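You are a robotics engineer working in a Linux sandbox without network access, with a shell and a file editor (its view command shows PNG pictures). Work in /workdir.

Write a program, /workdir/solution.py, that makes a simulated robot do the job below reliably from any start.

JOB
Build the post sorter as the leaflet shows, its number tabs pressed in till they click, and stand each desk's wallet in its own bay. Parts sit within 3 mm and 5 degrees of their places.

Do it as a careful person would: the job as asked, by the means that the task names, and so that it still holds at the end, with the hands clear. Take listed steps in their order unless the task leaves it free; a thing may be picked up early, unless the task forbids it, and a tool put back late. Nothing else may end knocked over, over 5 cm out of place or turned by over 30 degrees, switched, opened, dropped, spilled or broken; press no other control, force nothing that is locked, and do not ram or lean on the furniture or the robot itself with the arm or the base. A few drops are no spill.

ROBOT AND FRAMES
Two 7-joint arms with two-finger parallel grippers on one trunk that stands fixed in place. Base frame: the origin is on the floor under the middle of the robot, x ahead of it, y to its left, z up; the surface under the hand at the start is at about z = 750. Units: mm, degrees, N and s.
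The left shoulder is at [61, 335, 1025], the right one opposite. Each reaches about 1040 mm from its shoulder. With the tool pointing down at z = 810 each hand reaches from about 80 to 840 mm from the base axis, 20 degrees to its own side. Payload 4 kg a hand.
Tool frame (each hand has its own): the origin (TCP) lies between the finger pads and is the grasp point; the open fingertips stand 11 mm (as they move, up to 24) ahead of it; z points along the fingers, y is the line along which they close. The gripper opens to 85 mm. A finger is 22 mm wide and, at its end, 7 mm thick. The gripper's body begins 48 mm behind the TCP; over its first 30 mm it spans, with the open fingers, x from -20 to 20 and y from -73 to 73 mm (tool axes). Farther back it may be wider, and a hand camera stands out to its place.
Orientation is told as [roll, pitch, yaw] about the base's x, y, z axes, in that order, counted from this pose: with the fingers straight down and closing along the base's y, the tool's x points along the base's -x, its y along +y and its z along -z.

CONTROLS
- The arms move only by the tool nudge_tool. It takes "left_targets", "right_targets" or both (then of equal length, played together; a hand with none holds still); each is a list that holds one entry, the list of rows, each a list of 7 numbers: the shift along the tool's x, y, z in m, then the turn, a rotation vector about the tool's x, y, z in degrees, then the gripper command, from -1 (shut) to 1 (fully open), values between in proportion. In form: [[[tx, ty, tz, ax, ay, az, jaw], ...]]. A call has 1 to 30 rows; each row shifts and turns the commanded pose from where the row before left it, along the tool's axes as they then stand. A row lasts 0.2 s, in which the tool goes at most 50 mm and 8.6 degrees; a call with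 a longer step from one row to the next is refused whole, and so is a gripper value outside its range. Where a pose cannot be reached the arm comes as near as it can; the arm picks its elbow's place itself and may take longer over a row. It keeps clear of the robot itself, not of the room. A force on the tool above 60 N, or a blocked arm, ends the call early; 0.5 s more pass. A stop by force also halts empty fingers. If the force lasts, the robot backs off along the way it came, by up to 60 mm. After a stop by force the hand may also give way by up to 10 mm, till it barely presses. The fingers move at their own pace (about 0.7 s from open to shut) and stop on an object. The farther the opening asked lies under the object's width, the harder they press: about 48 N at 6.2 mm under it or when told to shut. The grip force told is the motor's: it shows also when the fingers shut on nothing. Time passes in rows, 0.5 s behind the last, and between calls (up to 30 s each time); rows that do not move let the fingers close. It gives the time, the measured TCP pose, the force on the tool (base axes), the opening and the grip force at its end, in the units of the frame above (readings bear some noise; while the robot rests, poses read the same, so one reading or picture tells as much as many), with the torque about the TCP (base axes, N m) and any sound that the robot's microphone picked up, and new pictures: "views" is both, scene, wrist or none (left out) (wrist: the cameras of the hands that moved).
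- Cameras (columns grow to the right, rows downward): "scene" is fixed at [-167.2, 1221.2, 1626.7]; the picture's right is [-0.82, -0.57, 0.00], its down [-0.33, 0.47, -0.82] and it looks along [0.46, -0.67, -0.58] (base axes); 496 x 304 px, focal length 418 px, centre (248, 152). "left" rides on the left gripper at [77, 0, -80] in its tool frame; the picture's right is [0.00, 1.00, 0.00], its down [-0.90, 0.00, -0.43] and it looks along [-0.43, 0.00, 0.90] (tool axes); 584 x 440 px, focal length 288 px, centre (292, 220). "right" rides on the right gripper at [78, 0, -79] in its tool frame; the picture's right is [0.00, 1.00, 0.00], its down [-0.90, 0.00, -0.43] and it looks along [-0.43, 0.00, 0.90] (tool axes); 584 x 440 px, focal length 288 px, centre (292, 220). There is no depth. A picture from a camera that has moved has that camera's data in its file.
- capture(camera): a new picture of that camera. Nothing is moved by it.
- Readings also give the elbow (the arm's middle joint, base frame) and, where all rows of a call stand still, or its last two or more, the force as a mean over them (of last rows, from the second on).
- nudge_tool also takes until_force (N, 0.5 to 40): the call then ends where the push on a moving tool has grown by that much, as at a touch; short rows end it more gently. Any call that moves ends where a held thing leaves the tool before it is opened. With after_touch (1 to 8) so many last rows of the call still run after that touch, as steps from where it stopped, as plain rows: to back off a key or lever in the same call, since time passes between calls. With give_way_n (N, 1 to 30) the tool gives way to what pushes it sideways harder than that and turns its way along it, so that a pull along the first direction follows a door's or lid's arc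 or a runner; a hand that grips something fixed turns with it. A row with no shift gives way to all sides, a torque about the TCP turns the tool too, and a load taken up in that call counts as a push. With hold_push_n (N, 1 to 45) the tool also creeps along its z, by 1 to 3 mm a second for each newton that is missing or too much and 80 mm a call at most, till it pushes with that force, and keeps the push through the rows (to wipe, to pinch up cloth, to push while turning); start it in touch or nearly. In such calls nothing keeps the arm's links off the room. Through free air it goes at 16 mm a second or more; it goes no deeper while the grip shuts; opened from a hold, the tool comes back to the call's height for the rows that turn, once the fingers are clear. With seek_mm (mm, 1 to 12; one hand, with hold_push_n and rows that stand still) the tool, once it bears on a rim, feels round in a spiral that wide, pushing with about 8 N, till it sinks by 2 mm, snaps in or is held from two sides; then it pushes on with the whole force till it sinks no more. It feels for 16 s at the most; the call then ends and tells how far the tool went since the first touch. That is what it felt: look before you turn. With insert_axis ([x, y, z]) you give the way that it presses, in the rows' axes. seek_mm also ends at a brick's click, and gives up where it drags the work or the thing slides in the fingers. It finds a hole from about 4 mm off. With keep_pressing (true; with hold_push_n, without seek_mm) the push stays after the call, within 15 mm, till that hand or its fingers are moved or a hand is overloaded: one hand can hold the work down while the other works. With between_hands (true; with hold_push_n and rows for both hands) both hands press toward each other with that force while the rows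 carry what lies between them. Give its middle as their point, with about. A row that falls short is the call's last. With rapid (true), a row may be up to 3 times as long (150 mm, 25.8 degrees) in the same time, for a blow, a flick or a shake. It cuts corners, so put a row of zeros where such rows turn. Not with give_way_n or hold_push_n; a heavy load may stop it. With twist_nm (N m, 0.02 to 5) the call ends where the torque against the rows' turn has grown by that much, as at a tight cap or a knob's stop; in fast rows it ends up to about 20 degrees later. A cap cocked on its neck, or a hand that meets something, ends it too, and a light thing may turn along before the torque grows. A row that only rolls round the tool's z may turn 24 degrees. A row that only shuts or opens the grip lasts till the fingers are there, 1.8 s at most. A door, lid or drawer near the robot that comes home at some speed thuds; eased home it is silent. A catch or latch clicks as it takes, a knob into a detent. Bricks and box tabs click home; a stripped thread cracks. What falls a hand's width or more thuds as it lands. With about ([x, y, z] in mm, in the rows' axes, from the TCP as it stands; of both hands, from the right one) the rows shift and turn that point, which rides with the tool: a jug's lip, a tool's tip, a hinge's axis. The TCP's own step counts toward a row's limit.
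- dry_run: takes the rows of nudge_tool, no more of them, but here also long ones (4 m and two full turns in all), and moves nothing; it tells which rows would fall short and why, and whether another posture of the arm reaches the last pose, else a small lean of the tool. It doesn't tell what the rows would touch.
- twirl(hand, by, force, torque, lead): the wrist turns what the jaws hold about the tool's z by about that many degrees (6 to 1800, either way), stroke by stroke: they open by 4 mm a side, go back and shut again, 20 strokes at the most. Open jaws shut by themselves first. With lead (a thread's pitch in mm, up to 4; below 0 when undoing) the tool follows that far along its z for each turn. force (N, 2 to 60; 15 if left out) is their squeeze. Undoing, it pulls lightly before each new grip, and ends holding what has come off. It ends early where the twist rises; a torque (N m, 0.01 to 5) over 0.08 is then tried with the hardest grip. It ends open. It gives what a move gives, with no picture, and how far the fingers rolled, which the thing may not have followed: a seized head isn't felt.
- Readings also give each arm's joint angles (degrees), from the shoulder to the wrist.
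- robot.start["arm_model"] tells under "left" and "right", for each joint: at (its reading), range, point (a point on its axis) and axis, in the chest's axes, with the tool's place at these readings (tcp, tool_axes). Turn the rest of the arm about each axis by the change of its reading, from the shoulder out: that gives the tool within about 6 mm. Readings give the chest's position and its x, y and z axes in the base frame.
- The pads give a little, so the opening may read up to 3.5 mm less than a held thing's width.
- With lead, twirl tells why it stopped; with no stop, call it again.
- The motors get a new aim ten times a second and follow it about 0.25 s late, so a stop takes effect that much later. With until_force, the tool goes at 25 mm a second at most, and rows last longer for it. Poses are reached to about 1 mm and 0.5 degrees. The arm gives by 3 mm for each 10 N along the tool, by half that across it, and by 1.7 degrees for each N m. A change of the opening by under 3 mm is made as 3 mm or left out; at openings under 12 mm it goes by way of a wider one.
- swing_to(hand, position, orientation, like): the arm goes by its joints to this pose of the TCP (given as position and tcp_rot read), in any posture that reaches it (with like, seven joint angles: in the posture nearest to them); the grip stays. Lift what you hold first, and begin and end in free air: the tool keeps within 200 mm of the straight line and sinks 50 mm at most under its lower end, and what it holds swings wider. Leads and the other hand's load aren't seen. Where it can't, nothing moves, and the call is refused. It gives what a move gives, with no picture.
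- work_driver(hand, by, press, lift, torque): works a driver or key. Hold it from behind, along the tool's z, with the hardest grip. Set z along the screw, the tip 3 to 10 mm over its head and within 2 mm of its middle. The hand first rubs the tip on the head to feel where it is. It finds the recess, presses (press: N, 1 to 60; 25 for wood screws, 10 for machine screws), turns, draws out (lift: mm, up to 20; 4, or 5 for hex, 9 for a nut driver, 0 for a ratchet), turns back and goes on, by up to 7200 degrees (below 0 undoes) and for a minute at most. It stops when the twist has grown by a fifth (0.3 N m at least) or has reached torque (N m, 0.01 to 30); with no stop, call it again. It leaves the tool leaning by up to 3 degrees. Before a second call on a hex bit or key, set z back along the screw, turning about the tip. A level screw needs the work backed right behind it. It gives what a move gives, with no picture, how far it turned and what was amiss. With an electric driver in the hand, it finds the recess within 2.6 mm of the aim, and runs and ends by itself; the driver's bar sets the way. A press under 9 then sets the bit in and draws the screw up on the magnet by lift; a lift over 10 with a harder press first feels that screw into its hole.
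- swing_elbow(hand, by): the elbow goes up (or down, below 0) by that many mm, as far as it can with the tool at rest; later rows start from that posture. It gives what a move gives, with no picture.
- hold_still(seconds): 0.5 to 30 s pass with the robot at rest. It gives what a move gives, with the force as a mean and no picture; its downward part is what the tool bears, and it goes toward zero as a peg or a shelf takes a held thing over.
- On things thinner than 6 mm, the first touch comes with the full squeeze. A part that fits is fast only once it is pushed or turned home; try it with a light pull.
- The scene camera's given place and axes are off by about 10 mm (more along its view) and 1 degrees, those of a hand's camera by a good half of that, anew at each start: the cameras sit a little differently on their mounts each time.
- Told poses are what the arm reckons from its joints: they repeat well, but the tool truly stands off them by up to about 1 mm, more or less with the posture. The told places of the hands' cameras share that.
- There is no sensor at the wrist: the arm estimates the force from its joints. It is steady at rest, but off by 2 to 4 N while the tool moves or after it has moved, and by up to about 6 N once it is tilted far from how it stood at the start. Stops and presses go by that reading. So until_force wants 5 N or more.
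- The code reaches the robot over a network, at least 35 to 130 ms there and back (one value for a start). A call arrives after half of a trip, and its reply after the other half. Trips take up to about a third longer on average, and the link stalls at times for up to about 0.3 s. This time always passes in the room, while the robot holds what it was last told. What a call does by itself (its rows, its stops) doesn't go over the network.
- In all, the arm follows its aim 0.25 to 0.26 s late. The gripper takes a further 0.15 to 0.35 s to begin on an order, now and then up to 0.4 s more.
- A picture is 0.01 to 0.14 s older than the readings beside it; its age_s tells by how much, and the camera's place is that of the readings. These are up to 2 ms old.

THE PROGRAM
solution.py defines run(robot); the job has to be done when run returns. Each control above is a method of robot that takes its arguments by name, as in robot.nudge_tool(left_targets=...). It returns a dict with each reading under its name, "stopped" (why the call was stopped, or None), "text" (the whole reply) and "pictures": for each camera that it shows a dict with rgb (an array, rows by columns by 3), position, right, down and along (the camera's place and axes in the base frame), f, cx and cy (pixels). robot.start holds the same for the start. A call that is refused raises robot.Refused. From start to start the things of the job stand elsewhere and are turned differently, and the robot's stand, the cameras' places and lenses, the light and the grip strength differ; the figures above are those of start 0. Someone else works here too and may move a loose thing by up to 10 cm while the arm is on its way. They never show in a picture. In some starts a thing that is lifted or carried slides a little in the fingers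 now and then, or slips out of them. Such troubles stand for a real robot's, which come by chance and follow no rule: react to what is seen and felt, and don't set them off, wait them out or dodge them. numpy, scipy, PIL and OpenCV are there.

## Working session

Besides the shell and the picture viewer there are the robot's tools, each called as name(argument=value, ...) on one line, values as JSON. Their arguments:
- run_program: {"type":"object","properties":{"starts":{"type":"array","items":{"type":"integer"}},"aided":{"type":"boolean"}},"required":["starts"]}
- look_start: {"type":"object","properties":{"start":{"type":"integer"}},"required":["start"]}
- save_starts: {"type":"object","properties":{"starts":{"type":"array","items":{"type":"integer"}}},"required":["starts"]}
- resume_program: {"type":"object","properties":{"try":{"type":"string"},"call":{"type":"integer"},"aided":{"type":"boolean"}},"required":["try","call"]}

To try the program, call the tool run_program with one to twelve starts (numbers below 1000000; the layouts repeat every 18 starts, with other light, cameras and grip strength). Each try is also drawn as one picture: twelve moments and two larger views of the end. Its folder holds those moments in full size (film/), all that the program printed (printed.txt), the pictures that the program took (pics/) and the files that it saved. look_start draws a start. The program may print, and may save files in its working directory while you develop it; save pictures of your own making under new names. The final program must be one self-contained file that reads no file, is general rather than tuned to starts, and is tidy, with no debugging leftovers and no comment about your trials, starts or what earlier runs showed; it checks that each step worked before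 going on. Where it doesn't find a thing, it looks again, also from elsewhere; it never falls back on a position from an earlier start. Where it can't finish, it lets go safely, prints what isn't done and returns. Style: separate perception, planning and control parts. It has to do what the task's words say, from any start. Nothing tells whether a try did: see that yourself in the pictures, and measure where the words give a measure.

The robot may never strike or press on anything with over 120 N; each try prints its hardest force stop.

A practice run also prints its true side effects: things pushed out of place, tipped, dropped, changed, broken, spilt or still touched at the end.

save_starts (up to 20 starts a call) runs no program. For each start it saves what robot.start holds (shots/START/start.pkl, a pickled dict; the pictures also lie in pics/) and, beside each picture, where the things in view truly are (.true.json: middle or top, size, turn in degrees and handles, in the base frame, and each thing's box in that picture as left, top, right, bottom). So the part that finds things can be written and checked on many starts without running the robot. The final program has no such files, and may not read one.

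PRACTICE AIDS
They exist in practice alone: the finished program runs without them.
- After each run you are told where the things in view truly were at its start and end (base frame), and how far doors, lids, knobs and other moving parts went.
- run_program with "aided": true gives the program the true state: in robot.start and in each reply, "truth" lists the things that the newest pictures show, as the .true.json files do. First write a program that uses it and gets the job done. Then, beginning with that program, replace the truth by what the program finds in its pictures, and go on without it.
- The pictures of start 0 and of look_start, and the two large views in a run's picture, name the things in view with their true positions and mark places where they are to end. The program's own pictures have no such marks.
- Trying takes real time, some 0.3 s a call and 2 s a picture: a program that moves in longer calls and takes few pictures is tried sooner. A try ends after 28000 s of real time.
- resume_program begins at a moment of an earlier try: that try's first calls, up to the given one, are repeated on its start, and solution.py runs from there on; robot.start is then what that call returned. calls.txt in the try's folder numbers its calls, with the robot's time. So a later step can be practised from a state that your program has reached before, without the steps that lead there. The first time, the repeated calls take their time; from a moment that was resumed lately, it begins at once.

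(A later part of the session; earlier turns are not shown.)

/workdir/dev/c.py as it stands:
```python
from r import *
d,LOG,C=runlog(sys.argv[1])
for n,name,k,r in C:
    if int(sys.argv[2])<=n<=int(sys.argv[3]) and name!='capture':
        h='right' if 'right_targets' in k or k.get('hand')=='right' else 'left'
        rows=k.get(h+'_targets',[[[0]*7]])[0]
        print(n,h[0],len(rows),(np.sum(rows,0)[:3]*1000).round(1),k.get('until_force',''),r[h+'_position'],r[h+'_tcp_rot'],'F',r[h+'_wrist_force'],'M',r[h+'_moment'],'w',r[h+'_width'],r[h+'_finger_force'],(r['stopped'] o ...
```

View /workdir/runs/019_start4/film.png

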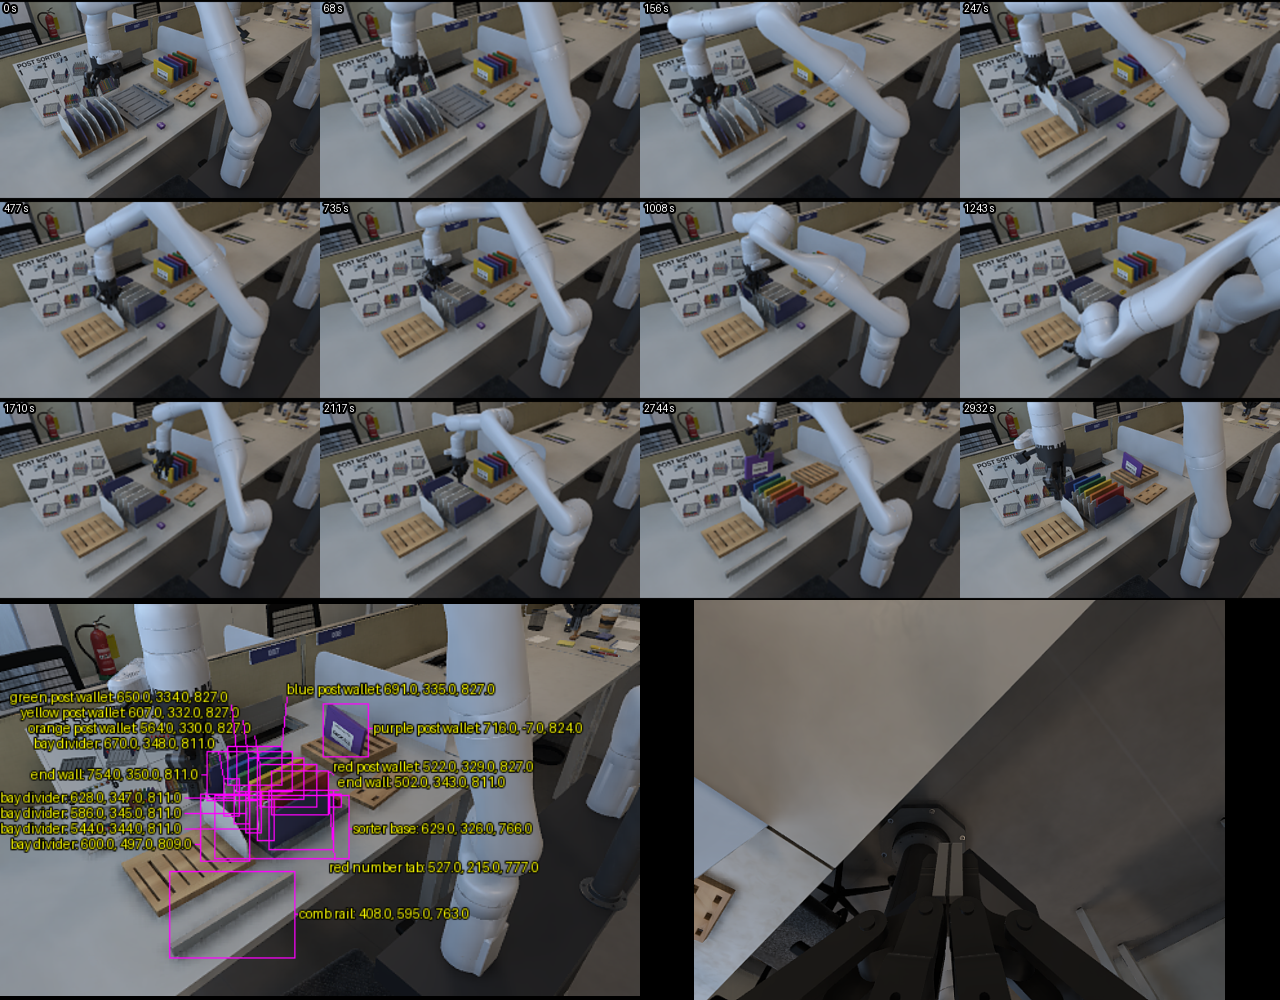

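```bash
cd /workdir && grep -v "confirm base True" runs/019_start4/trace.txt | cut -c1-130 | awk '/checkpoint s2/{f=1} f' | sed -n 1,125p
```

```text
== checkpoint s2 call 1082 t=1492.8
  1089 confirm_tab red True [1.5, 0.0, 0.6, 0.0, 2.2, 0.0]
  1092 take red tab left tilt 35 w 34.0/34.0 cost 0 off [-0.1, -0.0, -0.4, -0.0, -0.1, 0.0] t=1512
  1097 lower above 1.0 err [-0.1, 0.3, 1.0, -0.0, 0.2, -0.1] F [1.4, 1.1, 0.3] 
  1103 confirm_tab red True [-0.4, -0.6, 0.0, 0.0, 0.0, -0.2]
  1105 take red tab left tilt 0 w 14.0/14.0 cost 0 off [0.6, 0.0, -0.1, 0.0, -0.1, 0.0] t=1536
  1110 confirm base False [0.0, 0.0, 0.0, 0.0, 0.0, 0.0] sup 0.61
  1114 refind base [-0.1, -0.1, 0.0, 0.0, 0.0, 0.0]
  1120 lower above 2.2 err [-0.5, 0.4, 2.2, -0.1, 0.1, -0.1] F [-1.2, -0.1, 15.4] 
  1122 confirm base False [0.0, 0.0, 0.0, 0.0, 0.0, 0.0] sup 0.47
  1125 confirm base False [0.0, 0.0, 0.0, 0.0, 0.0, 0.0] sup 0.66
  1129 refind base [-0.4, -0.1, 0.0, 0.0, 0.0, -0.2]
  1135 lower above 0.3 err [-0.0, -0.2, 0.3, 0.0, -0.1, 0.1] F [2.2, 0.9, -0.9] 
  1140 lower above 2.2 err [-0.6, 0.2, 2.2, -0.0, 0.0, 0.2] F [2.0, -1.0, 0.7] 
  1142 confirm base False [0.0, 0.0, 0.0, 0.0, 0.0, 0.0] sup 0.48
  1147 lower above -0.1 err [0.2, -0.5, -0.1, -0.0, 0.0, 0.2] F [4.2, 1.4, -1.1] 
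  1150 confirm base False [0.0, 0.0, 0.0, 0.0, 0.0, 0.0] sup 0.69
  1154 refind base [-0.2, -0.1, 0.0, 0.0, 0.0, -0.1]
  1160 lower above 8.5 err [0.1, 0.2, 8.5, 0.0, 0.3, -0.0] F [1.0, -0.1, 1.9] 
  1163 confirm base False [0.0, 0.0, 0.0, 0.0, 0.0, 0.0] sup 0.60
  1167 refind base [-0.1, 0.0, 0.0, 0.0, 0.0, -0.0]
  1173 lower above 2.2 err [-1.1, 0.2, 2.2, 0.0, 0.3, -0.1] F [1.1, 0.0, 1.1] 
  1175 confirm base False [0.0, 0.0, 0.0, 0.0, 0.0, 0.0] sup 0.51
  1180 lower above -0.1 err [-0.2, -0.1, -0.1, -0.0, 0.3, 0.1] F [2.5, 0.9, -0.1] 
  1185 heard snap
  1185 lower above 0.9 err [-0.1, 1.8, 0.9, 0.0, 0.1, -0.0] F [4.4, -2.3, -0.7] snap
  1190 confirm_tab red True [0.8, 0.2, 0.0, 0.0, 0.0, -0.7]
  1197 confirm_tab orange True [0.8, 0.0, -0.7, 0.0, 1.5, 0.0]
  1199 take orange tab left tilt 35 w 34.0/34.0 cost 0 off [-1.0, -0.0, -0.6, 0.0, -0.0, -0.0] t=1667
  1203 lower above 0.1 err [0.0, -0.1, 0.2, -0.3, 0.2, 0.0] F [2.5, -0.7, 1.0] 
  1209 confirm_tab orange True [0.1, -0.4, 0.0, 0.0, 0.0, -0.5]
  1211 take orange tab left tilt 0 w 14.0/14.0 cost 0 off [0.4, 0.0, -0.2, 0.0, -0.1, 0.0] t=1690
  1218 heard snap
  1218 lower above 3.9 err [0.4, -0.2, 3.9, 0.2, -0.1, -0.2] F [1.8, 0.7, -9.7] snap
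  1223 confirm_tab orange True [0.4, 0.2, 0.0, 0.0, 0.0, -0.6]
  1229 confirm_tab yellow True [0.9, 0.0, 0.1, -0.0, 0.2, 0.0]
  1231 take yellow tab left tilt 0 w 34.0/34.0 cost 0 off [0.6, -0.0, -0.0, 0.0, 0.1, 0.0] t=1717
  1236 lower above 0.0 err [0.3, 0.0, 0.2, -0.0, -0.1, 0.1] F [1.6, 0.2, 1.0] 
  1243 confirm_tab yellow True [0.4, 0.0, -0.1, 0.0, 0.3, 0.0]
  1245 take yellow tab left tilt 45 w 34.0/34.0 cost 0 off [-0.7, -0.0, 0.1, 0.0, -0.1, -0.0] t=1740
  1249 lower above -0.8 err [0.1, 0.1, -0.7, -0.2, -0.1, -0.3] F [2.4, 1.1, -0.3] 
  1255 confirm_tab yellow True [0.4, 0.6, 0.0, 0.0, 0.0, -0.6]
  1257 take yellow tab left tilt 0 w 14.0/14.0 cost 0 off [0.6, 0.0, 0.7, 0.0, 0.2, 0.0] t=1764
  1264 lower above 2.7 err [1.3, -0.2, 2.7, -0.1, -0.4, -0.1] F [4.0, 1.4, 2.5] 
  1271 heard snap
  1272 press 24 above 0.6 snap
  1275 confirm_tab yellow True [1.0, 0.2, 0.0, 0.0, 0.0, 0.0]
  1279 swing left [2.0, -0.1, 2.9, 0.1, -0.8, 0.0, 0.8]
  1282 confirm_tab green False [0.0, 0.0, 0.0, 0.0, 0.0, 0.0]
green tab: the green tab is not where it was
  1285 swing right [1.3, 0.0, 2.1, 0.0, -0.7, 0.2, 0.6]
  1288 confirm_tab green True [0.2, 0.0, -0.1, 0.0, -0.4, -0.0]
  1288 confirm_tab blue False [0.0, 0.0, 0.0, 0.0, 0.0, 0.0]
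  1288 confirm_tab purple True [0.2, 0.0, -0.1, 0.0, -0.2, -0.0]
  1293 confirm_tab green True [0.6, 0.0, 0.1, 0.0, 0.8, 0.0]
  1295 take green tab left tilt 35 w 34.0/34.0 cost 0 off [-0.0, 0.0, -0.6, -0.0, -0.2, -0.0] t=1862
  1299 lower above -1.0 err [-0.7, 0.1, -1.0, -0.0, -0.1, -0.2] F [1.8, 0.3, 0.0] 
  1307 confirm_tab green True [-1.2, 0.5, 0.0, 0.0, 0.0, -0.2]
  1310 take green tab left tilt 0 w 14.0/14.0 cost 0 off [-0.1, 0.0, -0.8, 0.0, 0.0, 0.0] t=1887
  1317 lower above 7.8 err [-0.2, -0.3, 7.8, 0.2, -0.1, -0.1] F [1.5, 0.5, -0.4] 
  1322 lower above 0.1 err [0.3, 0.0, 0.1, 0.3, -0.1, -0.2] F [1.7, 0.7, -0.1] 
  1327 lower above 8.1 err [0.1, -0.2, 8.1, -0.1, 0.1, -0.1] F [1.4, 1.0, -0.4] 
  1332 lower above 0.1 err [0.2, -0.3, 0.1, -0.1, 0.1, -0.2] F [2.3, -1.0, 0.3] 
  1337 lower above 9.9 err [1.1, -0.2, 9.9, -0.1, -0.3, -0.2] F [2.8, -0.7, 0.5] 
  1342 lower above 2.0 err [1.0, 0.1, 2.0, -0.2, -0.1, -0.2] F [-0.1, 1.3, 11.6] 
  1349 heard snap
  1350 press 24 above 0.8 snap
  1353 confirm_tab green True [-0.7, -0.2, 0.0, 0.0, 0.0, 0.2]
  1359 confirm_tab blue True [0.4, 0.0, 0.9, 0.0, -0.7, -0.0]
  1361 take blue tab left tilt 55 w 34.0/34.0 cost 0 off [0.0, 0.0, -0.1, -0.0, -0.1, -0.0] t=1947
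  1366 lower above -0.8 err [0.1, 0.4, -0.7, -0.3, 0.1, -0.0] F [2.7, 0.5, 0.9] 
  1374 confirm_tab blue True [-0.3, 0.6, 0.0, 0.0, 0.0, -0.6]
  1376 take blue tab left tilt 0 w 14.0/14.0 cost 0 off [0.1, 0.0, -0.2, 0.0, 0.2, 0.0] t=1974
  1383 lower above 2.6 err [0.1, -0.2, 2.6, 0.2, -0.1, -0.2] F [-3.1, 1.0, 13.0] 
  1391 press 24 above 2.0 
  1393 heard snap
  1394 press 40 above 0.4 snap
  1397 confirm_tab blue True [-0.5, -0.1, 0.0, 0.0, 0.0, -0.2]
  1403 confirm_tab purple True [-0.2, 0.0, -0.8, 0.0, -0.2, -0.0]
  1405 take purple tab left tilt 0 w 34.0/34.0 cost 0 off [-0.4, 0.0, -0.5, -0.0, -0.1, 0.0] t=2016
  1409 lower above -0.1 err [-0.4, -0.1, 0.3, -0.0, -0.0, -0.0] F [3.7, 0.3, 1.3] 
  1414 confirm_tab purple True [0.0, 0.0, 2.0, 0.0, 0.3, 0.0]
  1416 take purple tab left tilt 35 w 34.0/34.0 cost 0 off [0.7, -0.0, 0.8, -0.0, -0.2, 0.0] t=2038
  1420 lower above 2.4 err [0.5, 0.0, 2.3, 0.2, -0.1, -0.1] F [3.2, 0.4, 1.8] 
  1426 confirm_tab purple True [0.7, -0.1, 0.0, 0.0, 0.0, -0.4]
  1428 take purple tab left tilt 0 w 14.0/14.0 cost 0 off [0.6, 0.0, -0.0, 0.0, -0.1, 0.0] t=2060
  1435 lower above 2.4 err [-0.6, 0.7, 2.4, -0.0, 0.2, 0.0] F [-0.1, -0.3, 10.5] 
  1443 press 24 above 1.7 
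  1446 press 40 above 1.4 
  1449 press 40 above 1.4 
purple tab: the purple tab does not click
  1453 confirm_tab purple True [0.0, -0.0, 0.0, 0.0, 0.0, 0.1]
  1457 press 24 above 1.7 
  1460 press 40 above 1.5 
  1463 press 40 above 1.5 
purple tab: the purple tab does not click
  1467 confirm_tab purple True [0.0, -0.0, 0.0, 0.0, 0.0, -0.1]
  1471 press 24 above 1.4 
  1474 press 40 above 1.6 
  1477 press 40 above 1.5 
purple tab: the purple tab does not click
  1481 confirm_tab purple True [-0.0, -0.0, 0.0, 0.0, 0.0, 0.0]
  1485 press 24 above 1.7 
  1488 press 40 above 1.5 
  1491 press 40 above 1.4 
purple tab: the purple tab does not click
  1495 confirm_tab purple True [-0.0, -0.0, 0.0, 0.0, 0.0, -0.0]
  1499 press 24 above 2.0 
  1502 press 40 above 1.6 
  1505 press 40 above 1.6 
purple tab: the purple tab does not click
  1509 confirm_tab purple True [-0.0, 0.0, 0.0, 0.0, 0.0, 0.0]
  1513 press 24 above 1.9 
  1516 press 40 above 1.5 
  1519 press 40 above 1.5 
purple tab: the purple tab does not click
STAGE no try did for: purple tab
== checkpoint s3 call 1519 t=2212.4
  1525 confirm_in_rack red wallet True [-0.2, 0.3, 0.0, 0.0, 0.0, 0.1] sup 0.80
  1527 take red wallet left tilt 15 w 13.5/14.0 cost 8 off [0.3, 0.0, 0.3, 0.0, -0.1, -0.0] t=2224
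  1534 lower above 0.8 err [0.6, -0.4, 0.8, -0.2, -0.1, 0.2] F [2.7, -1.4, 0.1] 
  1536 confirm base False [0.0, 0.0, 0.0, 0.0, 0.0, 0.0] sup 0.59
  1541 lower above 0.6 err [0.2, -0.3, 0.6, 0.1, 0.1, -0.2] F [2.0, 0.5, -0.9] 
  1547 lower above 0.2 err [-0.2, 0.3, 0.2, 0.1, 0.1, -0.2] F [2.2, -0.7, 1.7] 
  1553 confirm red wallet True [0.9, 0.2, 0.0, 0.0, 0.0, -0.3] sup 0.97
```

```bash
cd /workdir/dev && grep -v "confirm base" ../runs/019_start4/trace.txt | cut -c1-120 | awk '/checkpoint s3/{f=1} f' | sed -n 8,48p; python3 c.py 019_start4 1434 1450 | cut -c1-200;  python3 c.py 019_start4 1217 1220 | cut -c1-220; python3 c.py 019_start4 1316 1317 | cut -c1-220
```

```text
  1556 confirm_in_rack orange wallet True [-0.3, -0.7, 0.0, 0.0, 0.0, -0.0] sup 0.79
  1558 take orange wallet left tilt 28 w 13.5/14.0 cost 13 off [0.4, 0.0, 0.1, -0.0, 0.1, -0.0] t=2271
  1566 refind base [2.5, 0.1, 0.0, 0.0, 0.0, -0.2]
  1572 refind base [0.0, -0.2, 0.0, 0.0, 0.0, -0.0]
  1578 lower above 0.9 err [-1.2, 0.6, 0.9, -0.0, 0.0, -0.1] F [3.3, 0.8, -0.6] 
  1586 refind base [3.9, 0.1, 0.0, 0.0, 0.0, 0.1]
  1592 refind base [0.0, 0.3, 0.0, 0.0, 0.0, -0.0]
  1597 lower above 0.3 err [-0.4, -0.1, 0.4, -0.1, -0.2, -0.2] F [2.8, -0.1, 1.6] 
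  1602 lower above 0.4 err [-0.1, 0.5, 0.4, -0.0, -0.2, -0.1] F [2.2, -1.1, -0.3] 
  1610 refind base [-0.9, 0.2, 0.0, 0.0, 0.0, 0.1]
  1615 lower above 0.4 err [-0.5, 0.5, 0.4, -0.0, 0.1, 0.1] F [2.3, -0.3, -1.0] 
  1620 lower above 0.3 err [-0.3, 0.8, 0.3, -0.0, 0.1, 0.0] F [2.1, -0.8, 0.9] 
  1627 lower above 0.1 err [-0.5, 0.0, 0.1, -0.0, -0.0, 0.2] F [2.5, -0.6, -0.8] 
  1633 lower above 0.0 err [-0.2, 0.9, 0.0, -0.0, -0.0, 0.0] F [5.0, -1.4, 1.1] 
  1639 confirm orange wallet True [-0.0, 0.6, 0.0, 0.0, 0.0, 0.2] sup 0.83
  1642 confirm_in_rack yellow wallet True [-0.3, 0.1, 0.0, 0.0, 0.0, 0.1] sup 0.85
  1644 take yellow wallet left tilt 15 w 13.5/14.0 cost 8 off [0.1, -0.0, 0.6, 0.0, 0.0, 0.0] t=2400
  1652 lower above 0.6 err [0.9, -0.3, 0.6, 0.0, 0.3, -0.2] F [3.2, 0.3, 7.8] 
  1658 confirm yellow wallet True [0.3, -0.2, 0.0, 0.0, 0.0, -0.2] sup 1.00
  1661 confirm_in_rack green wallet True [-0.2, 0.1, 0.0, 0.0, 0.0, 0.0] sup 0.77
  1663 take green wallet left tilt 15 w 13.5/14.0 cost 8 off [1.0, 0.0, -0.5, 0.0, -0.0, 0.0] t=2429
  1671 lower above 0.4 err [1.2, -0.4, 0.4, -0.2, -0.2, 0.2] F [3.8, -0.8, 7.4] 
  1677 confirm green wallet True [1.0, 0.6, 0.0, 0.0, 0.0, 0.2] sup 0.92
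  1680 confirm_in_rack blue wallet True [-0.5, 0.1, 0.0, 0.0, 0.0, 0.0] sup 0.80
  1682 take blue wallet left tilt 15 w 13.5/14.0 cost 8 off [-0.2, -0.0, -0.5, -0.0, 0.1, 0.0] t=2460
  1690 lower above 0.5 err [0.8, -0.9, 0.5, 0.1, -0.1, -0.2] F [0.2, -1.5, 7.5] 
  1696 confirm blue wallet True [0.4, -0.1, 0.0, 0.0, 0.0, -0.2] sup 0.95
  1699 confirm_in_rack purple wallet True [-0.4, 0.2, 0.0, 0.0, 0.0, 0.0] sup 0.80
  1701 take purple wallet left tilt 15 w 13.5/14.0 cost 8 off [-0.0, -0.0, -0.2, -0.0, 0.0, 0.0] t=2491
  1709 lower above 0.7 err [-0.7, -0.9, 0.7, -0.1, 0.1, 0.0] F [0.6, 1.3, 8.1] 
  1718 refind base [-0.7, 0.4, 0.0, 0.0, 0.0, -0.2]
  1724 lower above -6.2 err [-1.0, -0.1, -6.2, 0.1, 5.4, -1.3] F [4.3, -0.5, -0.2] 
  1730 lower above 0.8 err [-0.2, -0.7, 0.8, -0.2, 0.3, 0.1] F [2.1, 2.3, 9.0] 
  1739 refind base [-0.5, -0.0, 0.0, 0.0, 0.0, 0.0]
  1745 lower above -6.6 err [-0.9, -0.7, -6.6, 0.2, 5.0, -1.7] F [1.8, -0.3, -1.4] 
  1751 lower above 0.5 err [-0.8, -0.0, 0.5, 0.0, 0.2, -0.0] F [1.3, -1.5, 8.4] 
  1758 lower above -6.7 err [-0.9, -0.3, -6.7, 0.1, 5.4, -1.4] F [2.6, -1.1, -0.4] 
  1764 lower above 0.5 err [-0.3, -0.5, 0.5, -0.1, 0.2, 0.1] F [0.9, -0.7, 8.5] 
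  1771 lower above -5.9 err [-1.1, 0.6, -5.9, 0.1, 5.5, -1.4] F [3.3, 0.3, -1.8] 
  1776 lower above 7.8 err [-0.3, 0.2, 7.8, -0.3, 0.3, -0.2] F [2.6, -1.0, -2.3] 
  1785 refind base [-0.7, -0.2, 0.0, 0.0, 0.0, -0.1]
1435 l 11 [ 0.   0.2 33.6] 15 [736.2, 220.8, 803.5] [0.0, -0.3, 1.7] F [-0.1, -0.3, 10.5] M [-0.07, 0.03, -0.12] w 14.0 26.0  
1436 l 1 [0. 0. 0.]  [736.2, 220.8, 803.5] [0.0, -0.3, 1.7] F [-0.3, -0.4, 10.5] M [-0.07, 0.01, -0.12] w 14.0 26.3  
1438 l 1 [0. 0. 0.]  [735.9, 220.8, 803.5] [0.0, -0.2, 1.7] F [2.5, -0.7, 0.8] M [-0.11, 0.18, -0.17] w 26.0 0.0  
1439 l 2 [ -0.1   0.  -50. ]  [735.1, 220.7, 845.1] [0.0, -0.2, 1.7] F [1.3, -0.3, -1.6] M [-0.18, 0.11, 0.09] w 26.0 0.1  
1440 l 1 [0. 0. 0.]  [735.3, 220.7, 845.4] [0.0, -0.2, 1.7] F [1.7, 0.2, 0.4] M [-0.27, 0.14, -0.01] w 0.0 31.7  
1441 l 1 [-0.9  0.2 23.3]  [736.0, 221.3, 822.2] [0.0, 0.0, 1.7] F [3.4, 1.2, -1.3] M [-0.4, 0.27, -0.15] w 0.0 31.1  
1442 l 14 [-0.2  0.  22.4] 24 [736.9, 221.6, 816.5] [0.0, 0.0, 1.7] F [1.8, -0.8, 2.0] M [0.0, 0.21, -0.06] w 0.0 28.7 stopped in row 14 (left hand): the force on the tool changed by as muc 
1443 l 1 [-0.1  0.  -5.3]  [736.9, 221.8, 820.7] [0.0, 0.0, 1.7] F [2.6, -0.2, -0.6] M [-0.11, 0.22, 0.01] w 0.0 30.8  
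1444 l 1 [ 0.3 -0.2 -0.5]  [736.7, 221.3, 822.0] [0.0, 0.0, 1.7] F [1.9, -1.4, -0.1] M [-0.01, 0.11, -0.1] w 0.0 31.2  
1445 l 16 [ 0.2  0.  27.1] 40 [736.7, 220.8, 816.2] [0.0, -0.1, 1.7] F [-8.4, 2.3, 27.3] M [-0.08, 0.76, -0.13] w 0.0 28.6  
1446 l 1 [  0.   0. -27.]  [736.9, 221.1, 822.1] [0.0, -0.1, 1.7] F [2.2, -0.8, 0.0] M [-0.13, 0.26, -0.18] w 0.0 31.2  
1447 l 1 [0.3 0.1 0.1]  [736.0, 221.6, 821.6] [0.0, 0.0, 1.7] F [2.0, -1.9, -0.3] M [0.06, 0.16, -0.08] w 0.0 31.7  
1448 l 16 [-0.2 -0.1 26.9] 40 [736.5, 221.2, 816.2] [0.0, -0.1, 1.8] F [-9.3, 1.7, 24.9] M [-0.1, 0.5, -0.06] w 0.0 28.4  
1449 l 1 [  0.   0. -27.]  [736.0, 221.3, 821.4] [0.0, 0.0, 1.7] F [1.0, -0.3, -0.8] M [-0.36, -0.05, -0.08] w 0.0 31.4  
1450 l 1 [ 0.   0.  -8.4]  [735.6, 221.3, 830.1] [0.0, 0.0, 1.7] F [2.0, 0.0, -0.9] M [-0.2, 0.06, 0.01] w 0.0 31.4  
1217 l 1 [ 0.1  0.4 -0. ]  [569.0, 215.8, 829.5] [-0.1, -0.3, 1.8] F [0.7, 1.0, -0.5] M [-0.3, 0.05, -0.09] w 14.0 26.8  
1218 l 11 [ 0.1  0.3 34. ] 15 [568.5, 216.7, 805.2] [-0.2, 0.0, 1.7] F [1.8, 0.7, -9.7] M [-0.13, 0.08, -0.08] w 14.0 25.8 stopped in row 10 (left hand): the force on the tool changed by as muc snap
1219 l 1 [0. 0. 0.]  [568.7, 216.3, 805.4] [-0.2, 0.0, 1.7] F [2.9, 0.3, 0.3] M [-0.22, 0.31, -0.15] w 26.0 0.1  
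1220 l 2 [ -0.1  -0.  -50. ]  [568.4, 216.1, 859.7] [-0.2, -0.1, 1.7] F [2.0, 0.7, 0.6] M [-0.33, 0.14, -0.11] w 26.0 0.1  
1316 l 1 [ 0.3 -0.6  0. ]  [652.8, 219.3, 830.3] [-0.3, 0.1, -178.5] F [3.1, 0.0, -0.7] M [-0.2, 0.28, -0.14] w 14.0 26.9  
1317 l 11 [-0.3  0.  34.2] 15 [652.0, 218.9, 809.7] [-0.2, 0.1, -178.5] F [1.5, 0.5, -0.4] M [-0.29, 0.1, -0.2] w 14.0 27.2 stopped in row 10 (left hand): the force on the tool changed by as muc 
```

```bash
cd /workdir && grep -v "confirm base" runs/019_start0/trace.txt | cut -c1-112 | sed -n 15,135p | grep -v "confirm_in_rack.*True\|swing\|refind base"
```

```text
  111 take divider 1 left tilt 0 w 4.0/4.0 cost 0 off [-0.3, -0.0, -0.2, -0.0, -0.4, 0.0] t=190
  118 lower above 0.4 err [-0.2, -0.4, 0.4, 0.1, 0.0, 0.0] F [-3.8, -0.5, 12.7] 
  124 confirm divider 1 True [0.2, -0.4, 0.0, 0.0, 0.0, -0.1] sup 0.95
  131 take divider 2 left tilt 0 w 4.0/4.0 cost 0 off [-0.1, -0.0, -0.6, -0.0, 0.1, 0.0] t=214
  137 lower above 0.1 err [-0.1, -0.5, 0.1, -0.0, 0.1, 0.0] F [-3.7, 0.2, 14.3] 
  143 confirm divider 2 True [0.2, -0.3, 0.0, 0.0, 0.0, -0.0] sup 0.98
  150 take divider 3 left tilt 0 w 4.0/4.0 cost 0 off [-0.6, 0.0, -0.3, 0.0, -0.1, 0.0] t=237
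divider 3: the divider 3 slipped out of the fingers
  154 refind rack of walls [0.5, -0.1, 0.0, 0.0, 0.0, -0.1]
  160 take divider 3 left tilt 0 w 4.0/4.0 cost 0 off [0.3, -0.0, -0.1, -0.0, 0.1, 0.0] t=251
  167 lower above 0.4 err [-0.4, 0.0, 0.4, 0.4, 0.1, -0.2] F [-4.4, 0.8, 13.1] 
  173 confirm divider 3 True [-0.2, 0.1, 0.0, 0.0, 0.0, -0.0] sup 0.93
  180 take divider 4 left tilt 0 w 4.0/4.0 cost 0 off [-0.8, 0.0, 0.1, 0.0, 0.2, -0.0] t=275
  187 lower above 3.8 err [-0.4, 0.2, 3.8, 0.1, -0.1, 0.1] F [-1.4, -2.1, 1.0] 
  192 lower above 3.5 err [0.2, 0.0, 3.5, -0.1, -0.1, 0.2] F [0.7, -1.5, 1.1] 
  197 lower above 0.0 err [0.2, 0.2, 0.0, 0.1, 0.0, 0.1] F [-2.9, -1.5, 13.9] 
  203 confirm divider 4 True [-0.1, -0.3, 0.0, 0.0, 0.0, 0.0] sup 0.98
  210 take divider 5 left tilt 0 w 4.0/4.0 cost 0 off [0.5, -0.0, 0.0, 0.0, 0.0, 0.0] t=310
divider 5: the base does not show clearly
  239 lower above -0.0 err [-0.2, 1.1, -0.0, -0.1, -0.0, -0.0] F [-0.5, -1.8, -0.1] 
  244 refind rack of walls [0.5, -0.0, 0.0, 0.0, 0.0, -0.1]
  250 take divider 5 left tilt 0 w 4.0/4.0 cost 0 off [0.5, 0.0, 0.0, 0.0, -0.1, 0.0] t=358
divider 5: the base does not show clearly
  279 lower above -0.2 err [-0.8, 0.0, -0.2, 0.1, -0.1, 0.0] F [0.2, -0.7, 0.9] 
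  284 refind rack of walls [0.3, 0.0, 0.0, 0.0, 0.0, -0.1]
  290 take divider 5 left tilt 0 w 4.0/4.0 cost 0 off [0.5, 0.0, -0.6, -0.0, -0.2, -0.0] t=406
divider 5: the base does not show clearly
  318 lower above 2.9 err [0.2, -0.1, 2.9, 0.3, -0.1, -0.1] F [-0.7, -1.7, 0.1] 
  323 refind rack of walls [-0.3, 0.3, 0.0, 0.0, 0.0, 0.1]
  329 take divider 5 left tilt 0 w 4.0/4.0 cost 0 off [0.4, 0.0, 0.5, -0.0, 0.2, 0.0] t=454
divider 5: the base does not show clearly
  358 lower above 2.7 err [-0.5, -0.1, 2.7, 0.3, -0.1, 0.0] F [-1.3, -1.4, 2.4] 
  363 refind rack of walls [-1.3, 0.1, 0.0, 0.0, 0.0, 0.1]
  369 take divider 5 left tilt 0 w 4.0/4.0 cost 0 off [0.5, -0.0, 0.4, 0.0, -0.1, 0.0] t=503
divider 5: the base does not show clearly
  398 lower above 0.1 err [-0.7, 0.3, 0.1, 0.1, 0.1, 0.0] F [-0.4, -0.9, 2.3] 
  403 refind rack of walls [2.1, 0.1, 0.0, 0.0, 0.0, -0.0]
  410 take divider 5 left tilt 0 w 4.0/4.0 cost 0 off [0.7, -0.0, -0.2, 0.0, -0.2, -0.0] t=552
divider 5: the base does not show clearly
  439 lower above 10.8 err [-0.0, 1.2, 10.8, 0.3, 0.0, 0.0] F [-2.4, -1.3, -0.7] 
STAGE no try did for: divider 5
== checkpoint s1 call 441 t=589.3
  453 confirm rail True [2.0, 0.3, 0.0, 0.0, 0.0, -0.1] sup 0.89
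  456 take rail left tilt 0 w 12.0/12.0 cost 2 off [-0.4, 0.0, -0.3, 0.0, 0.0, 0.0] t=620
  463 lower above 0.2 err [0.2, 0.2, 0.2, 0.0, 0.0, 0.1] F [-4.2, -1.1, 9.7] 
  469 confirm rail True [1.1, 0.2, 0.0, 0.0, 0.0, 0.1] sup 0.98
== checkpoint s2 call 468 t=635.2
  475 confirm_tab red True [-0.4, 0.0, 0.3, 0.0, 0.5, 0.0]
  477 take red tab left tilt 12 w 34.0/34.0 cost 0 off [0.1, -0.0, -0.9, -0.0, -0.1, 0.0] t=653
  483 lower above -0.0 err [-0.3, 0.0, -0.1, 0.0, 0.1, -0.0] F [-0.8, -0.9, 1.6] 
  489 confirm_tab red True [-0.5, 0.0, -0.6, 0.0, -0.1, -0.0]
  491 take red tab left tilt 45 w 34.0/34.0 cost 0 off [0.7, -0.0, -0.4, -0.0, -0.2, 0.0] t=678
  496 lower above -0.5 err [-0.1, 0.1, -0.6, 0.2, 0.1, -0.1] F [-2.0, -1.9, 1.3] 
  502 confirm_tab red True [0.3, 1.1, 0.0, 0.0, 0.0, -0.7]
  504 take red tab left tilt 0 w 13.9/14.0 cost 0 off [0.6, 0.0, 0.4, 0.0, 0.0, 0.0] t=705
  519 lower above 8.7 err [0.5, 0.1, 8.7, -0.1, 0.1, -0.2] F [-1.6, -2.0, 2.7] 
  524 lower above 2.8 err [-0.4, -0.1, 2.8, 0.2, -0.1, 0.1] F [-1.0, -1.6, 1.9] 
  531 lower above 0.2 err [0.2, 0.9, 0.2, 0.1, -0.2, 0.1] F [-2.1, -0.4, 3.2] 
  536 lower above 8.3 err [-0.8, 0.4, 8.3, 0.1, -0.1, 0.0] F [0.3, -0.1, 4.4] 
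  541 lower above 0.3 err [0.1, 0.5, 0.3, 0.2, -0.2, -0.1] F [2.1, -1.6, 2.2] 
  546 lower above 8.1 err [0.9, 0.2, 8.1, 0.1, -0.2, 0.1] F [-3.5, 0.3, 2.8] 
  551 lower above -0.2 err [0.5, 0.4, -0.2, 0.1, -0.2, -0.1] F [-2.0, -0.4, 1.7] 
  556 lower above 9.8 err [0.2, 1.2, 9.8, 0.1, -0.1, 0.1] F [0.3, 0.2, 2.3] 
  561 lower above 2.2 err [-0.0, 1.2, 2.2, 0.2, -0.1, 0.1] F [-3.0, -0.5, 3.3] 
  568 lower above -0.3 err [0.6, -0.1, -0.3, 0.1, -0.2, 0.2] F [-2.0, -2.8, 0.8] 
  573 lower above 10.1 err [0.7, 0.0, 10.1, 0.1, -0.4, 0.1] F [-1.8, 0.4, 2.5] 
  578 lower above 9.2 err [1.3, 0.6, 9.2, -0.1, -0.1, -0.0] F [-1.6, -1.6, 0.0] 
red tab: the red tab does not go in
  583 lower above -0.7 err [-0.3, 0.1, -0.7, -0.0, 0.0, -0.1] F [1.1, -0.6, 2.4] 
  588 confirm_tab red True [0.0, 0.0, 0.0, 0.0, 0.0, 0.0]
  588 confirm_tab orange True [0.1, 0.0, -0.0, -0.0, 0.0, 0.0]
  588 confirm_tab yellow True [-0.1, 0.0, -0.4, 0.0, -0.0, -0.0]
  588 confirm_tab green True [0.3, 0.0, -0.5, 0.0, -1.3, -0.0]
  588 confirm_tab blue False [0.0, 0.0, 0.0, 0.0, 0.0, 0.0]
  588 confirm_tab purple False [0.0, 0.0, 0.0, 0.0, 0.0, 0.0]
  592 confirm_tab red True [0.2, -0.0, 0.0, 0.0, 0.0, -1.0]
  594 take red tab left tilt 0 w 13.9/14.0 cost 0 off [-1.3, 0.0, 0.4, 0.0, -0.0, 0.0] t=804
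red tab: the red tab slipped out of the fingers
  597 heard thud
  603 confirm_tab orange True [0.5, 0.0, 0.1, 0.0, -1.0, -0.0]
  605 take orange tab left tilt 12 w 34.0/34.0 cost 0 off [-0.0, -0.0, -0.3, 0.0, -0.1, -0.0] t=828
  610 lower above 0.1 err [-0.3, 0.1, -0.1, -0.2, -0.1, 0.1] F [-2.0, -0.3, 0.8] 
  616 confirm_tab orange True [-0.0, 0.0, 1.7, 0.0, 0.5, 0.0]
  618 take orange tab left tilt 45 w 34.0/34.0 cost 0 off [0.8, -0.0, -0.2, 0.0, 0.1, 0.0] t=853
  623 lower above 0.6 err [-0.3, -1.1, 0.7, -0.3, 0.1, -0.2] F [-0.5, -0.1, 2.8] 
  631 confirm_tab orange True [-0.8, -1.4, 0.0, 0.0, 0.0, -0.6]
  633 take orange tab left tilt 0 w 13.9/14.0 cost 0 off [0.9, 0.0, -0.6, 0.0, 0.1, 0.0] t=877
  640 lower above 2.9 err [0.5, 0.2, 2.9, 0.0, -0.1, 0.1] F [-1.5, -3.0, 3.3] 
  647 heard snap
  648 press 24 above 1.6 snap
  651 confirm_tab orange True [0.1, 0.3, 0.0, 0.0, 0.0, 0.3]
  657 confirm_tab yellow False [0.0, 0.0, 0.0, 0.0, 0.0, 0.0]
```

```bash
cd /workdir/dev && python3 c.py 019_start0 579 599 | cut -c1-210; python3 c.py 019_start0 150 152 | cut -c1-210;  grep -v "confirm base" ../runs/019_start0/trace.txt | cut -c1-112 | sed -n 136,260p | grep -v "confirm_in_rack.*True\|swing\|refind base" | cut -c1-100 | head -70
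```

```text
579 l 2 [  0.   -0.  -60.1]  [365.9, 389.1, 869.5] [0.0, 0.0, -95.9] F [0.5, -0.8, 1.3] M [0.23, 0.3, -0.11] w 13.9 35.9  
580 l 14 [-259.9  232.6   -0.3]  [332.5, 5.4, 869.6] [0.0, 0.2, 175.1] F [-1.7, 1.1, 1.5] M [-0.12, -0.15, -0.14] w 13.9 35.8  
581 l 1 [-0.2  0.1 35.6]  [332.1, 6.3, 833.8] [-0.2, 0.0, 175.3] F [0.1, 0.0, 0.7] M [0.02, 0.12, -0.09] w 13.9 35.5  
582 l 1 [-0.1 -0.5  0. ]  [332.1, 6.3, 834.1] [-0.2, 0.0, 175.2] F [0.0, 0.0, 0.8] M [0.02, 0.12, -0.09] w 13.9 35.0  
583 l 16 [ 0.   0.2 54.8] 8 [332.4, 6.2, 803.5] [-0.2, 0.0, 175.2] F [1.1, -0.6, 2.4] M [0.15, 0.27, 0.02] w 13.9 35.1 stopped in row 11 (left hand): the force on the tool changed by as muc 
584 l 1 [0. 0. 0.]  [332.4, 6.2, 803.5] [-0.2, 0.0, 175.2] F [1.4, -0.6, 1.8] M [0.15, 0.25, 0.02] w 25.9 0.1  
585 l 2 [  0.   -0.2 -50. ]  [332.2, 7.1, 853.6] [-0.1, 0.0, 175.3] F [0.4, -1.2, 1.7] M [0.21, 0.17, -0.1] w 25.9 0.1  
586 l 3 [-52.6   3.4 -91. ]  [274.0, 6.6, 941.6] [0.2, 12.4, -179.9] F [-0.8, -1.5, 4.3] M [0.2, 0.03, -0.09] w 25.9 0.0  
587 l 1 [0. 0. 0.]  [272.4, 5.8, 940.7] [0.1, 12.2, -180.0] F [-1.9, -0.9, 0.6] M [0.09, -0.24, -0.21] w 25.9 0.0  
589 l 1 [0. 0. 0.]  [272.5, 5.8, 940.7] [0.1, 12.2, -180.0] F [-1.8, -0.9, 0.6] M [0.08, -0.22, -0.2] w 25.9 0.1  
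590 l 3 [45.8 -0.7 93.7]  [331.5, 5.3, 854.3] [-0.2, -0.1, 176.0] F [-0.1, -0.9, 0.1] M [0.05, 0.1, -0.14] w 25.9 0.1  
591 l 1 [0. 0. 0.]  [331.0, 5.3, 854.1] [-0.2, 0.0, 175.9] F [0.0, -0.7, 0.1] M [0.02, 0.11, -0.12] w 25.9 0.0  
593 l 15 [ 0.4 -0.2 49.9] 9 [330.7, 5.0, 804.1] [-0.2, 0.0, 174.9] F [-0.3, 0.0, 1.1] M [0.01, 0.15, -0.1] w 25.9 0.1  
594 l 1 [0. 0. 0.]  [330.8, 5.0, 804.2] [-0.2, 0.0, 174.9] F [-0.3, -0.1, 1.2] M [0.02, 0.15, -0.09] w 13.9 34.3  
595 l 2 [  0.    0.  -65.4]  [330.7, 5.0, 869.8] [-0.2, 0.0, 174.9] F [-1.8, -2.2, 2.0] M [0.37, -0.06, -0.13] w 13.9 34.3  
596 l 14 [ 227.  -259.5   -0.1]  [355.4, 267.7, 869.8] [0.2, -0.3, -123.6] F [-0.5, 1.1, 1.2] M [-0.17, 0.05, -0.04] w 5.5 0.1 stopped in row 10 (left hand): the held thing left the tool; the comma 
597 l 1 [0. 0. 0.]  [355.3, 267.6, 869.8] [0.2, -0.3, -123.7] F [0.3, -0.7, -0.6] M [0.03, 0.1, -0.12] w 45.6 0.1  thud
598 l 2 [ -0.3   0.2 -60.2]  [355.4, 268.2, 930.7] [0.4, -0.3, -123.7] F [1.2, -1.1, 1.4] M [0.23, 0.25, -0.16] w 45.6 0.0  
599 l 30 [141.  106.3 -21.8]  [382.2, -90.8, 930.1] [0.0, -11.1, 17.7] F [-1.3, -0.5, 2.5] M [0.11, -0.08, -0.12] w 45.6 0.1  
150 l 1 [0. 0. 0.]  [487.4, 502.5, 853.5] [0.1, -0.1, 161.0] F [0.1, 0.2, 1.0] M [0.13, 0.0, 0.04] w 4.0 43.9  
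151 l 6 [   0.     0.  -136.8]  [487.5, 501.6, 969.0] [0.0, 0.1, 160.9] F [-1.0, -0.4, 1.3] M [0.08, -0.03, -0.13] w 0.0 39.1 stopped in row 5 (left hand): the held thing left the tool; the comman 
152 l 6 [-40.7 -54.7 -90.1]  [450.3, 564.9, 1055.3] [-0.1, 12.1, -179.8] F [-1.0, -0.4, 1.4] M [0.07, 0.02, -0.13] w 0.0 38.6  
yellow tab: the yellow tab is not where it was
  663 confirm_tab red False [0.0, 0.0, 0.0, 0.0, 0.0, 0.0]
  663 confirm_tab yellow True [0.0, 0.0, 0.0, 0.0, -0.0, -0.0]
  663 confirm_tab green True [0.8, 0.0, -0.9, 0.0, -0.3, -0.0]
  663 confirm_tab blue False [0.0, 0.0, 0.0, 0.0, 0.0, 0.0]
  663 confirm_tab purple False [0.0, 0.0, 0.0, 0.0, 0.0, 0.0]
  670 confirm_tab yellow True [0.1, 0.0, -0.2, 0.0, -0.3, -0.0]
  672 take yellow tab left tilt 0 w 34.0/34.0 cost 0 off [0.4, -0.0, -0.4, -0.0, -0.4, 0.0] t=944
  674 heard thud
yellow tab: the yellow tab slipped out of the fingers
  682 confirm_tab green True [-0.4, 0.0, 1.6, 0.0, -0.0, -0.0]
  685 take green tab right tilt 35 w 34.0/34.0 cost 0 off [-0.1, 0.0, -0.2, 0.0, 0.0, 0.0] t=974
  690 lower above -0.2 err [0.2, -0.1, -0.2, 0.1, -0.2, -0.1] F [-1.1, -0.5, 4.1] 
  700 confirm_tab green True [0.3, 0.6, 0.0, 0.0, 0.0, 0.3]
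  702 take green tab left tilt 0 w 34.0/34.0 cost 0 off [-0.3, -0.0, 1.2, -0.0, 0.1, -0.0] t=1011
  707 lower above 0.1 err [-0.2, -0.0, 0.1, -0.2, -0.0, 0.1] F [-0.8, -1.2, 3.5] 
  712 confirm_tab green True [-0.4, -0.6, 0.0, 0.0, 0.0, 0.2]
  714 take green tab left tilt 0 w 34.0/34.0 cost 0 off [-0.5, -0.0, 0.2, -0.0, 0.3, -0.0] t=1026
  719 lower above 0.0 err [-0.3, 0.5, -0.0, -0.2, 0.0, -0.0] F [-1.7, 0.0, 0.9] 
  724 confirm_tab green True [-0.1, 0.7, 0.0, 0.0, 0.0, 0.0]
  726 take green tab left tilt 0 w 34.0/34.0 cost 0 off [-0.3, -0.0, -0.3, 0.0, -0.1, -0.0] t=1042
  731 lower above -0.1 err [-0.4, 0.2, -0.1, -0.0, 0.0, -0.1] F [-1.3, -0.2, 2.1] 
  736 confirm_tab green True [-0.1, -0.3, 0.0, 0.0, 0.0, -0.1]
  738 take green tab left tilt 0 w 34.0/34.0 cost 0 off [0.5, 0.0, -0.6, -0.0, 0.0, -0.0] t=1057
  743 lower above 0.2 err [-0.1, 0.0, 0.2, 0.0, 0.1, -0.1] F [-0.7, -1.7, 1.6] 
green tab: the green tab cannot be stood up
  749 confirm_tab red False [0.0, 0.0, 0.0, 0.0, 0.0, 0.0]
  749 confirm_tab yellow False [0.0, 0.0, 0.0, 0.0, 0.0, 0.0]
  749 confirm_tab green True [-0.0, 0.0, 0.0, 0.0, 0.0, 0.0]
  749 confirm_tab blue True [0.2, 0.0, -0.2, 0.0, 0.0, 0.0]
  749 confirm_tab purple False [0.0, 0.0, 0.0, 0.0, 0.0, 0.0]
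  753 confirm_tab green True [0.4, 0.2, 0.0, 0.0, 0.0, 0.2]
  755 take green tab left tilt 0 w 34.0/34.0 cost 0 off [-0.5, 0.0, -0.4, -0.0, -0.0, 0.0] t=1088
  759 lower above -0.1 err [0.4, 0.2, -0.1, -0.0, -0.4, -0.1] F [-1.9, 0.0, 0.5] 
  765 confirm_tab green True [0.3, 0.0, 0.0, 0.0, 0.0, 0.0]
  767 take green tab left tilt 0 w 34.0/34.0 cost 0 off [-0.1, -0.0, -0.2, -0.0, 0.0, -0.0] t=1104
  771 lower above -0.1 err [0.5, -0.0, -0.1, -0.0, 0.1, -0.1] F [-2.7, 0.1, 0.3] 
  776 confirm_tab green True [0.4, -0.7, 0.0, 0.0, 0.0, -0.2]
  778 take green tab left tilt 0 w 34.0/34.0 cost 0 off [1.2, 0.0, 0.4, 0.0, -0.0, -0.0] t=1118
  782 lower above 0.1 err [-0.0, -0.0, 0.1, 0.0, 0.1, -0.1] F [-2.5, -0.2, 1.7] 
  787 confirm_tab green True [-0.2, 0.0, 0.0, 0.0, 0.0, -0.4]
  789 take green tab left tilt 0 w 34.0/34.0 cost 0 off [0.2, 0.0, 0.5, 0.0, -0.0, -0.0] t=1133
  794 lower above 0.1 err [-0.1, 0.2, 0.1, 0.0, 0.2, -0.0] F [-1.2, -2.7, 0.7] 
  799 confirm_tab green True [-0.5, -0.0, 0.0, 0.0, 0.0, 0.3]
  801 take green tab left tilt 0 w 34.0/34.0 cost 0 off [0.1, 0.0, -0.1, -0.0, 0.1, -0.0] t=1148
  806 lower above -0.1 err [-0.7, 0.2, -0.1, 0.0, 0.2, -0.0] F [-0.7, -1.2, 0.9] 
green tab: the green tab cannot be stood up
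  813 confirm_tab blue True [0.2, 0.0, 0.3, -0.0, -0.1, -0.0]
  815 take blue tab left tilt 45 w 34.0/34.0 cost 0 off [0.8, -0.0, 0.1, 0.0, 0.1, 0.0] t=1166
  820 lower above 0.2 err [0.5, 0.0, 0.3, -0.1, -0.0, 0.2] F [-0.3, -1.0, 2.6] 
  826 confirm_tab blue True [0.4, -0.0, 0.0, 0.0, 0.0, -0.6]
  828 take blue tab left tilt 0 w 13.9/14.0 cost 0 off [-0.8, 0.0, 0.2, 0.0, 0.0, 0.0] t=1193
  835 lower above 8.8 err [0.4, 0.6, 8.8, 0.4, 0.2, 0.2] F [-1.8, -1.9, 3.5] 
  840 lower above 8.9 err [0.8, 1.0, 8.9, 0.4, 0.1, 0.2] F [-3.3, -0.4, 0.6] 
  845 lower above 9.3 err [-0.3, 1.0, 9.3, 0.4, 0.1, 0.3] F [-2.1, -0.8, 2.8] 
  850 lower above 8.9 err [0.7, 1.1, 8.9, 0.3, 0.1, 0.2] F [-0.1, -2.5, 0.4] 
  855 lower above 9.4 err [-0.3, 0.1, 9.4, 0.3, 0.1, 0.1] F [-0.4, 0.5, 3.6] 
  860 lower above 2.6 err [-0.3, 1.8, 2.6, 0.2, 0.0, 0.0] F [1.8, -0.2, 0.0] 
  867 heard snap
  868 press 24 above 1.1 snap
  871 confirm_tab blue True [-1.2, -0.4, 0.0, 0.0, 0.0, 0.2]
  879 confirm_tab purple True [0.4, 0.0, -0.8, -0.0, -0.3, -0.0]
purple tab: the fingertips did not come down on the purple tab
  886 confirm_tab red False [0.0, 0.0, 0.0, 0.0, 0.0, 0.0]
  886 confirm_tab yellow False [0.0, 0.0, 0.0, 0.0, 0.0, 0.0]
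  886 confirm_tab green True [-1.7, -0.9, 0.0, 0.0, 0.0, 2.3]
  886 confirm_tab purple True [0.0, 0.0, -0.0, 0.0, 0.0, 0.0]
  892 confirm_tab purple True [0.5, 0.0, -0.8, 0.0, -0.1, -0.0]
  896 drag purple tab [-45.1, 16.4] right
  898 confirm_tab purple False [0.0, 0.0, 0.0, 0.0, 0.0, 0.0]
```

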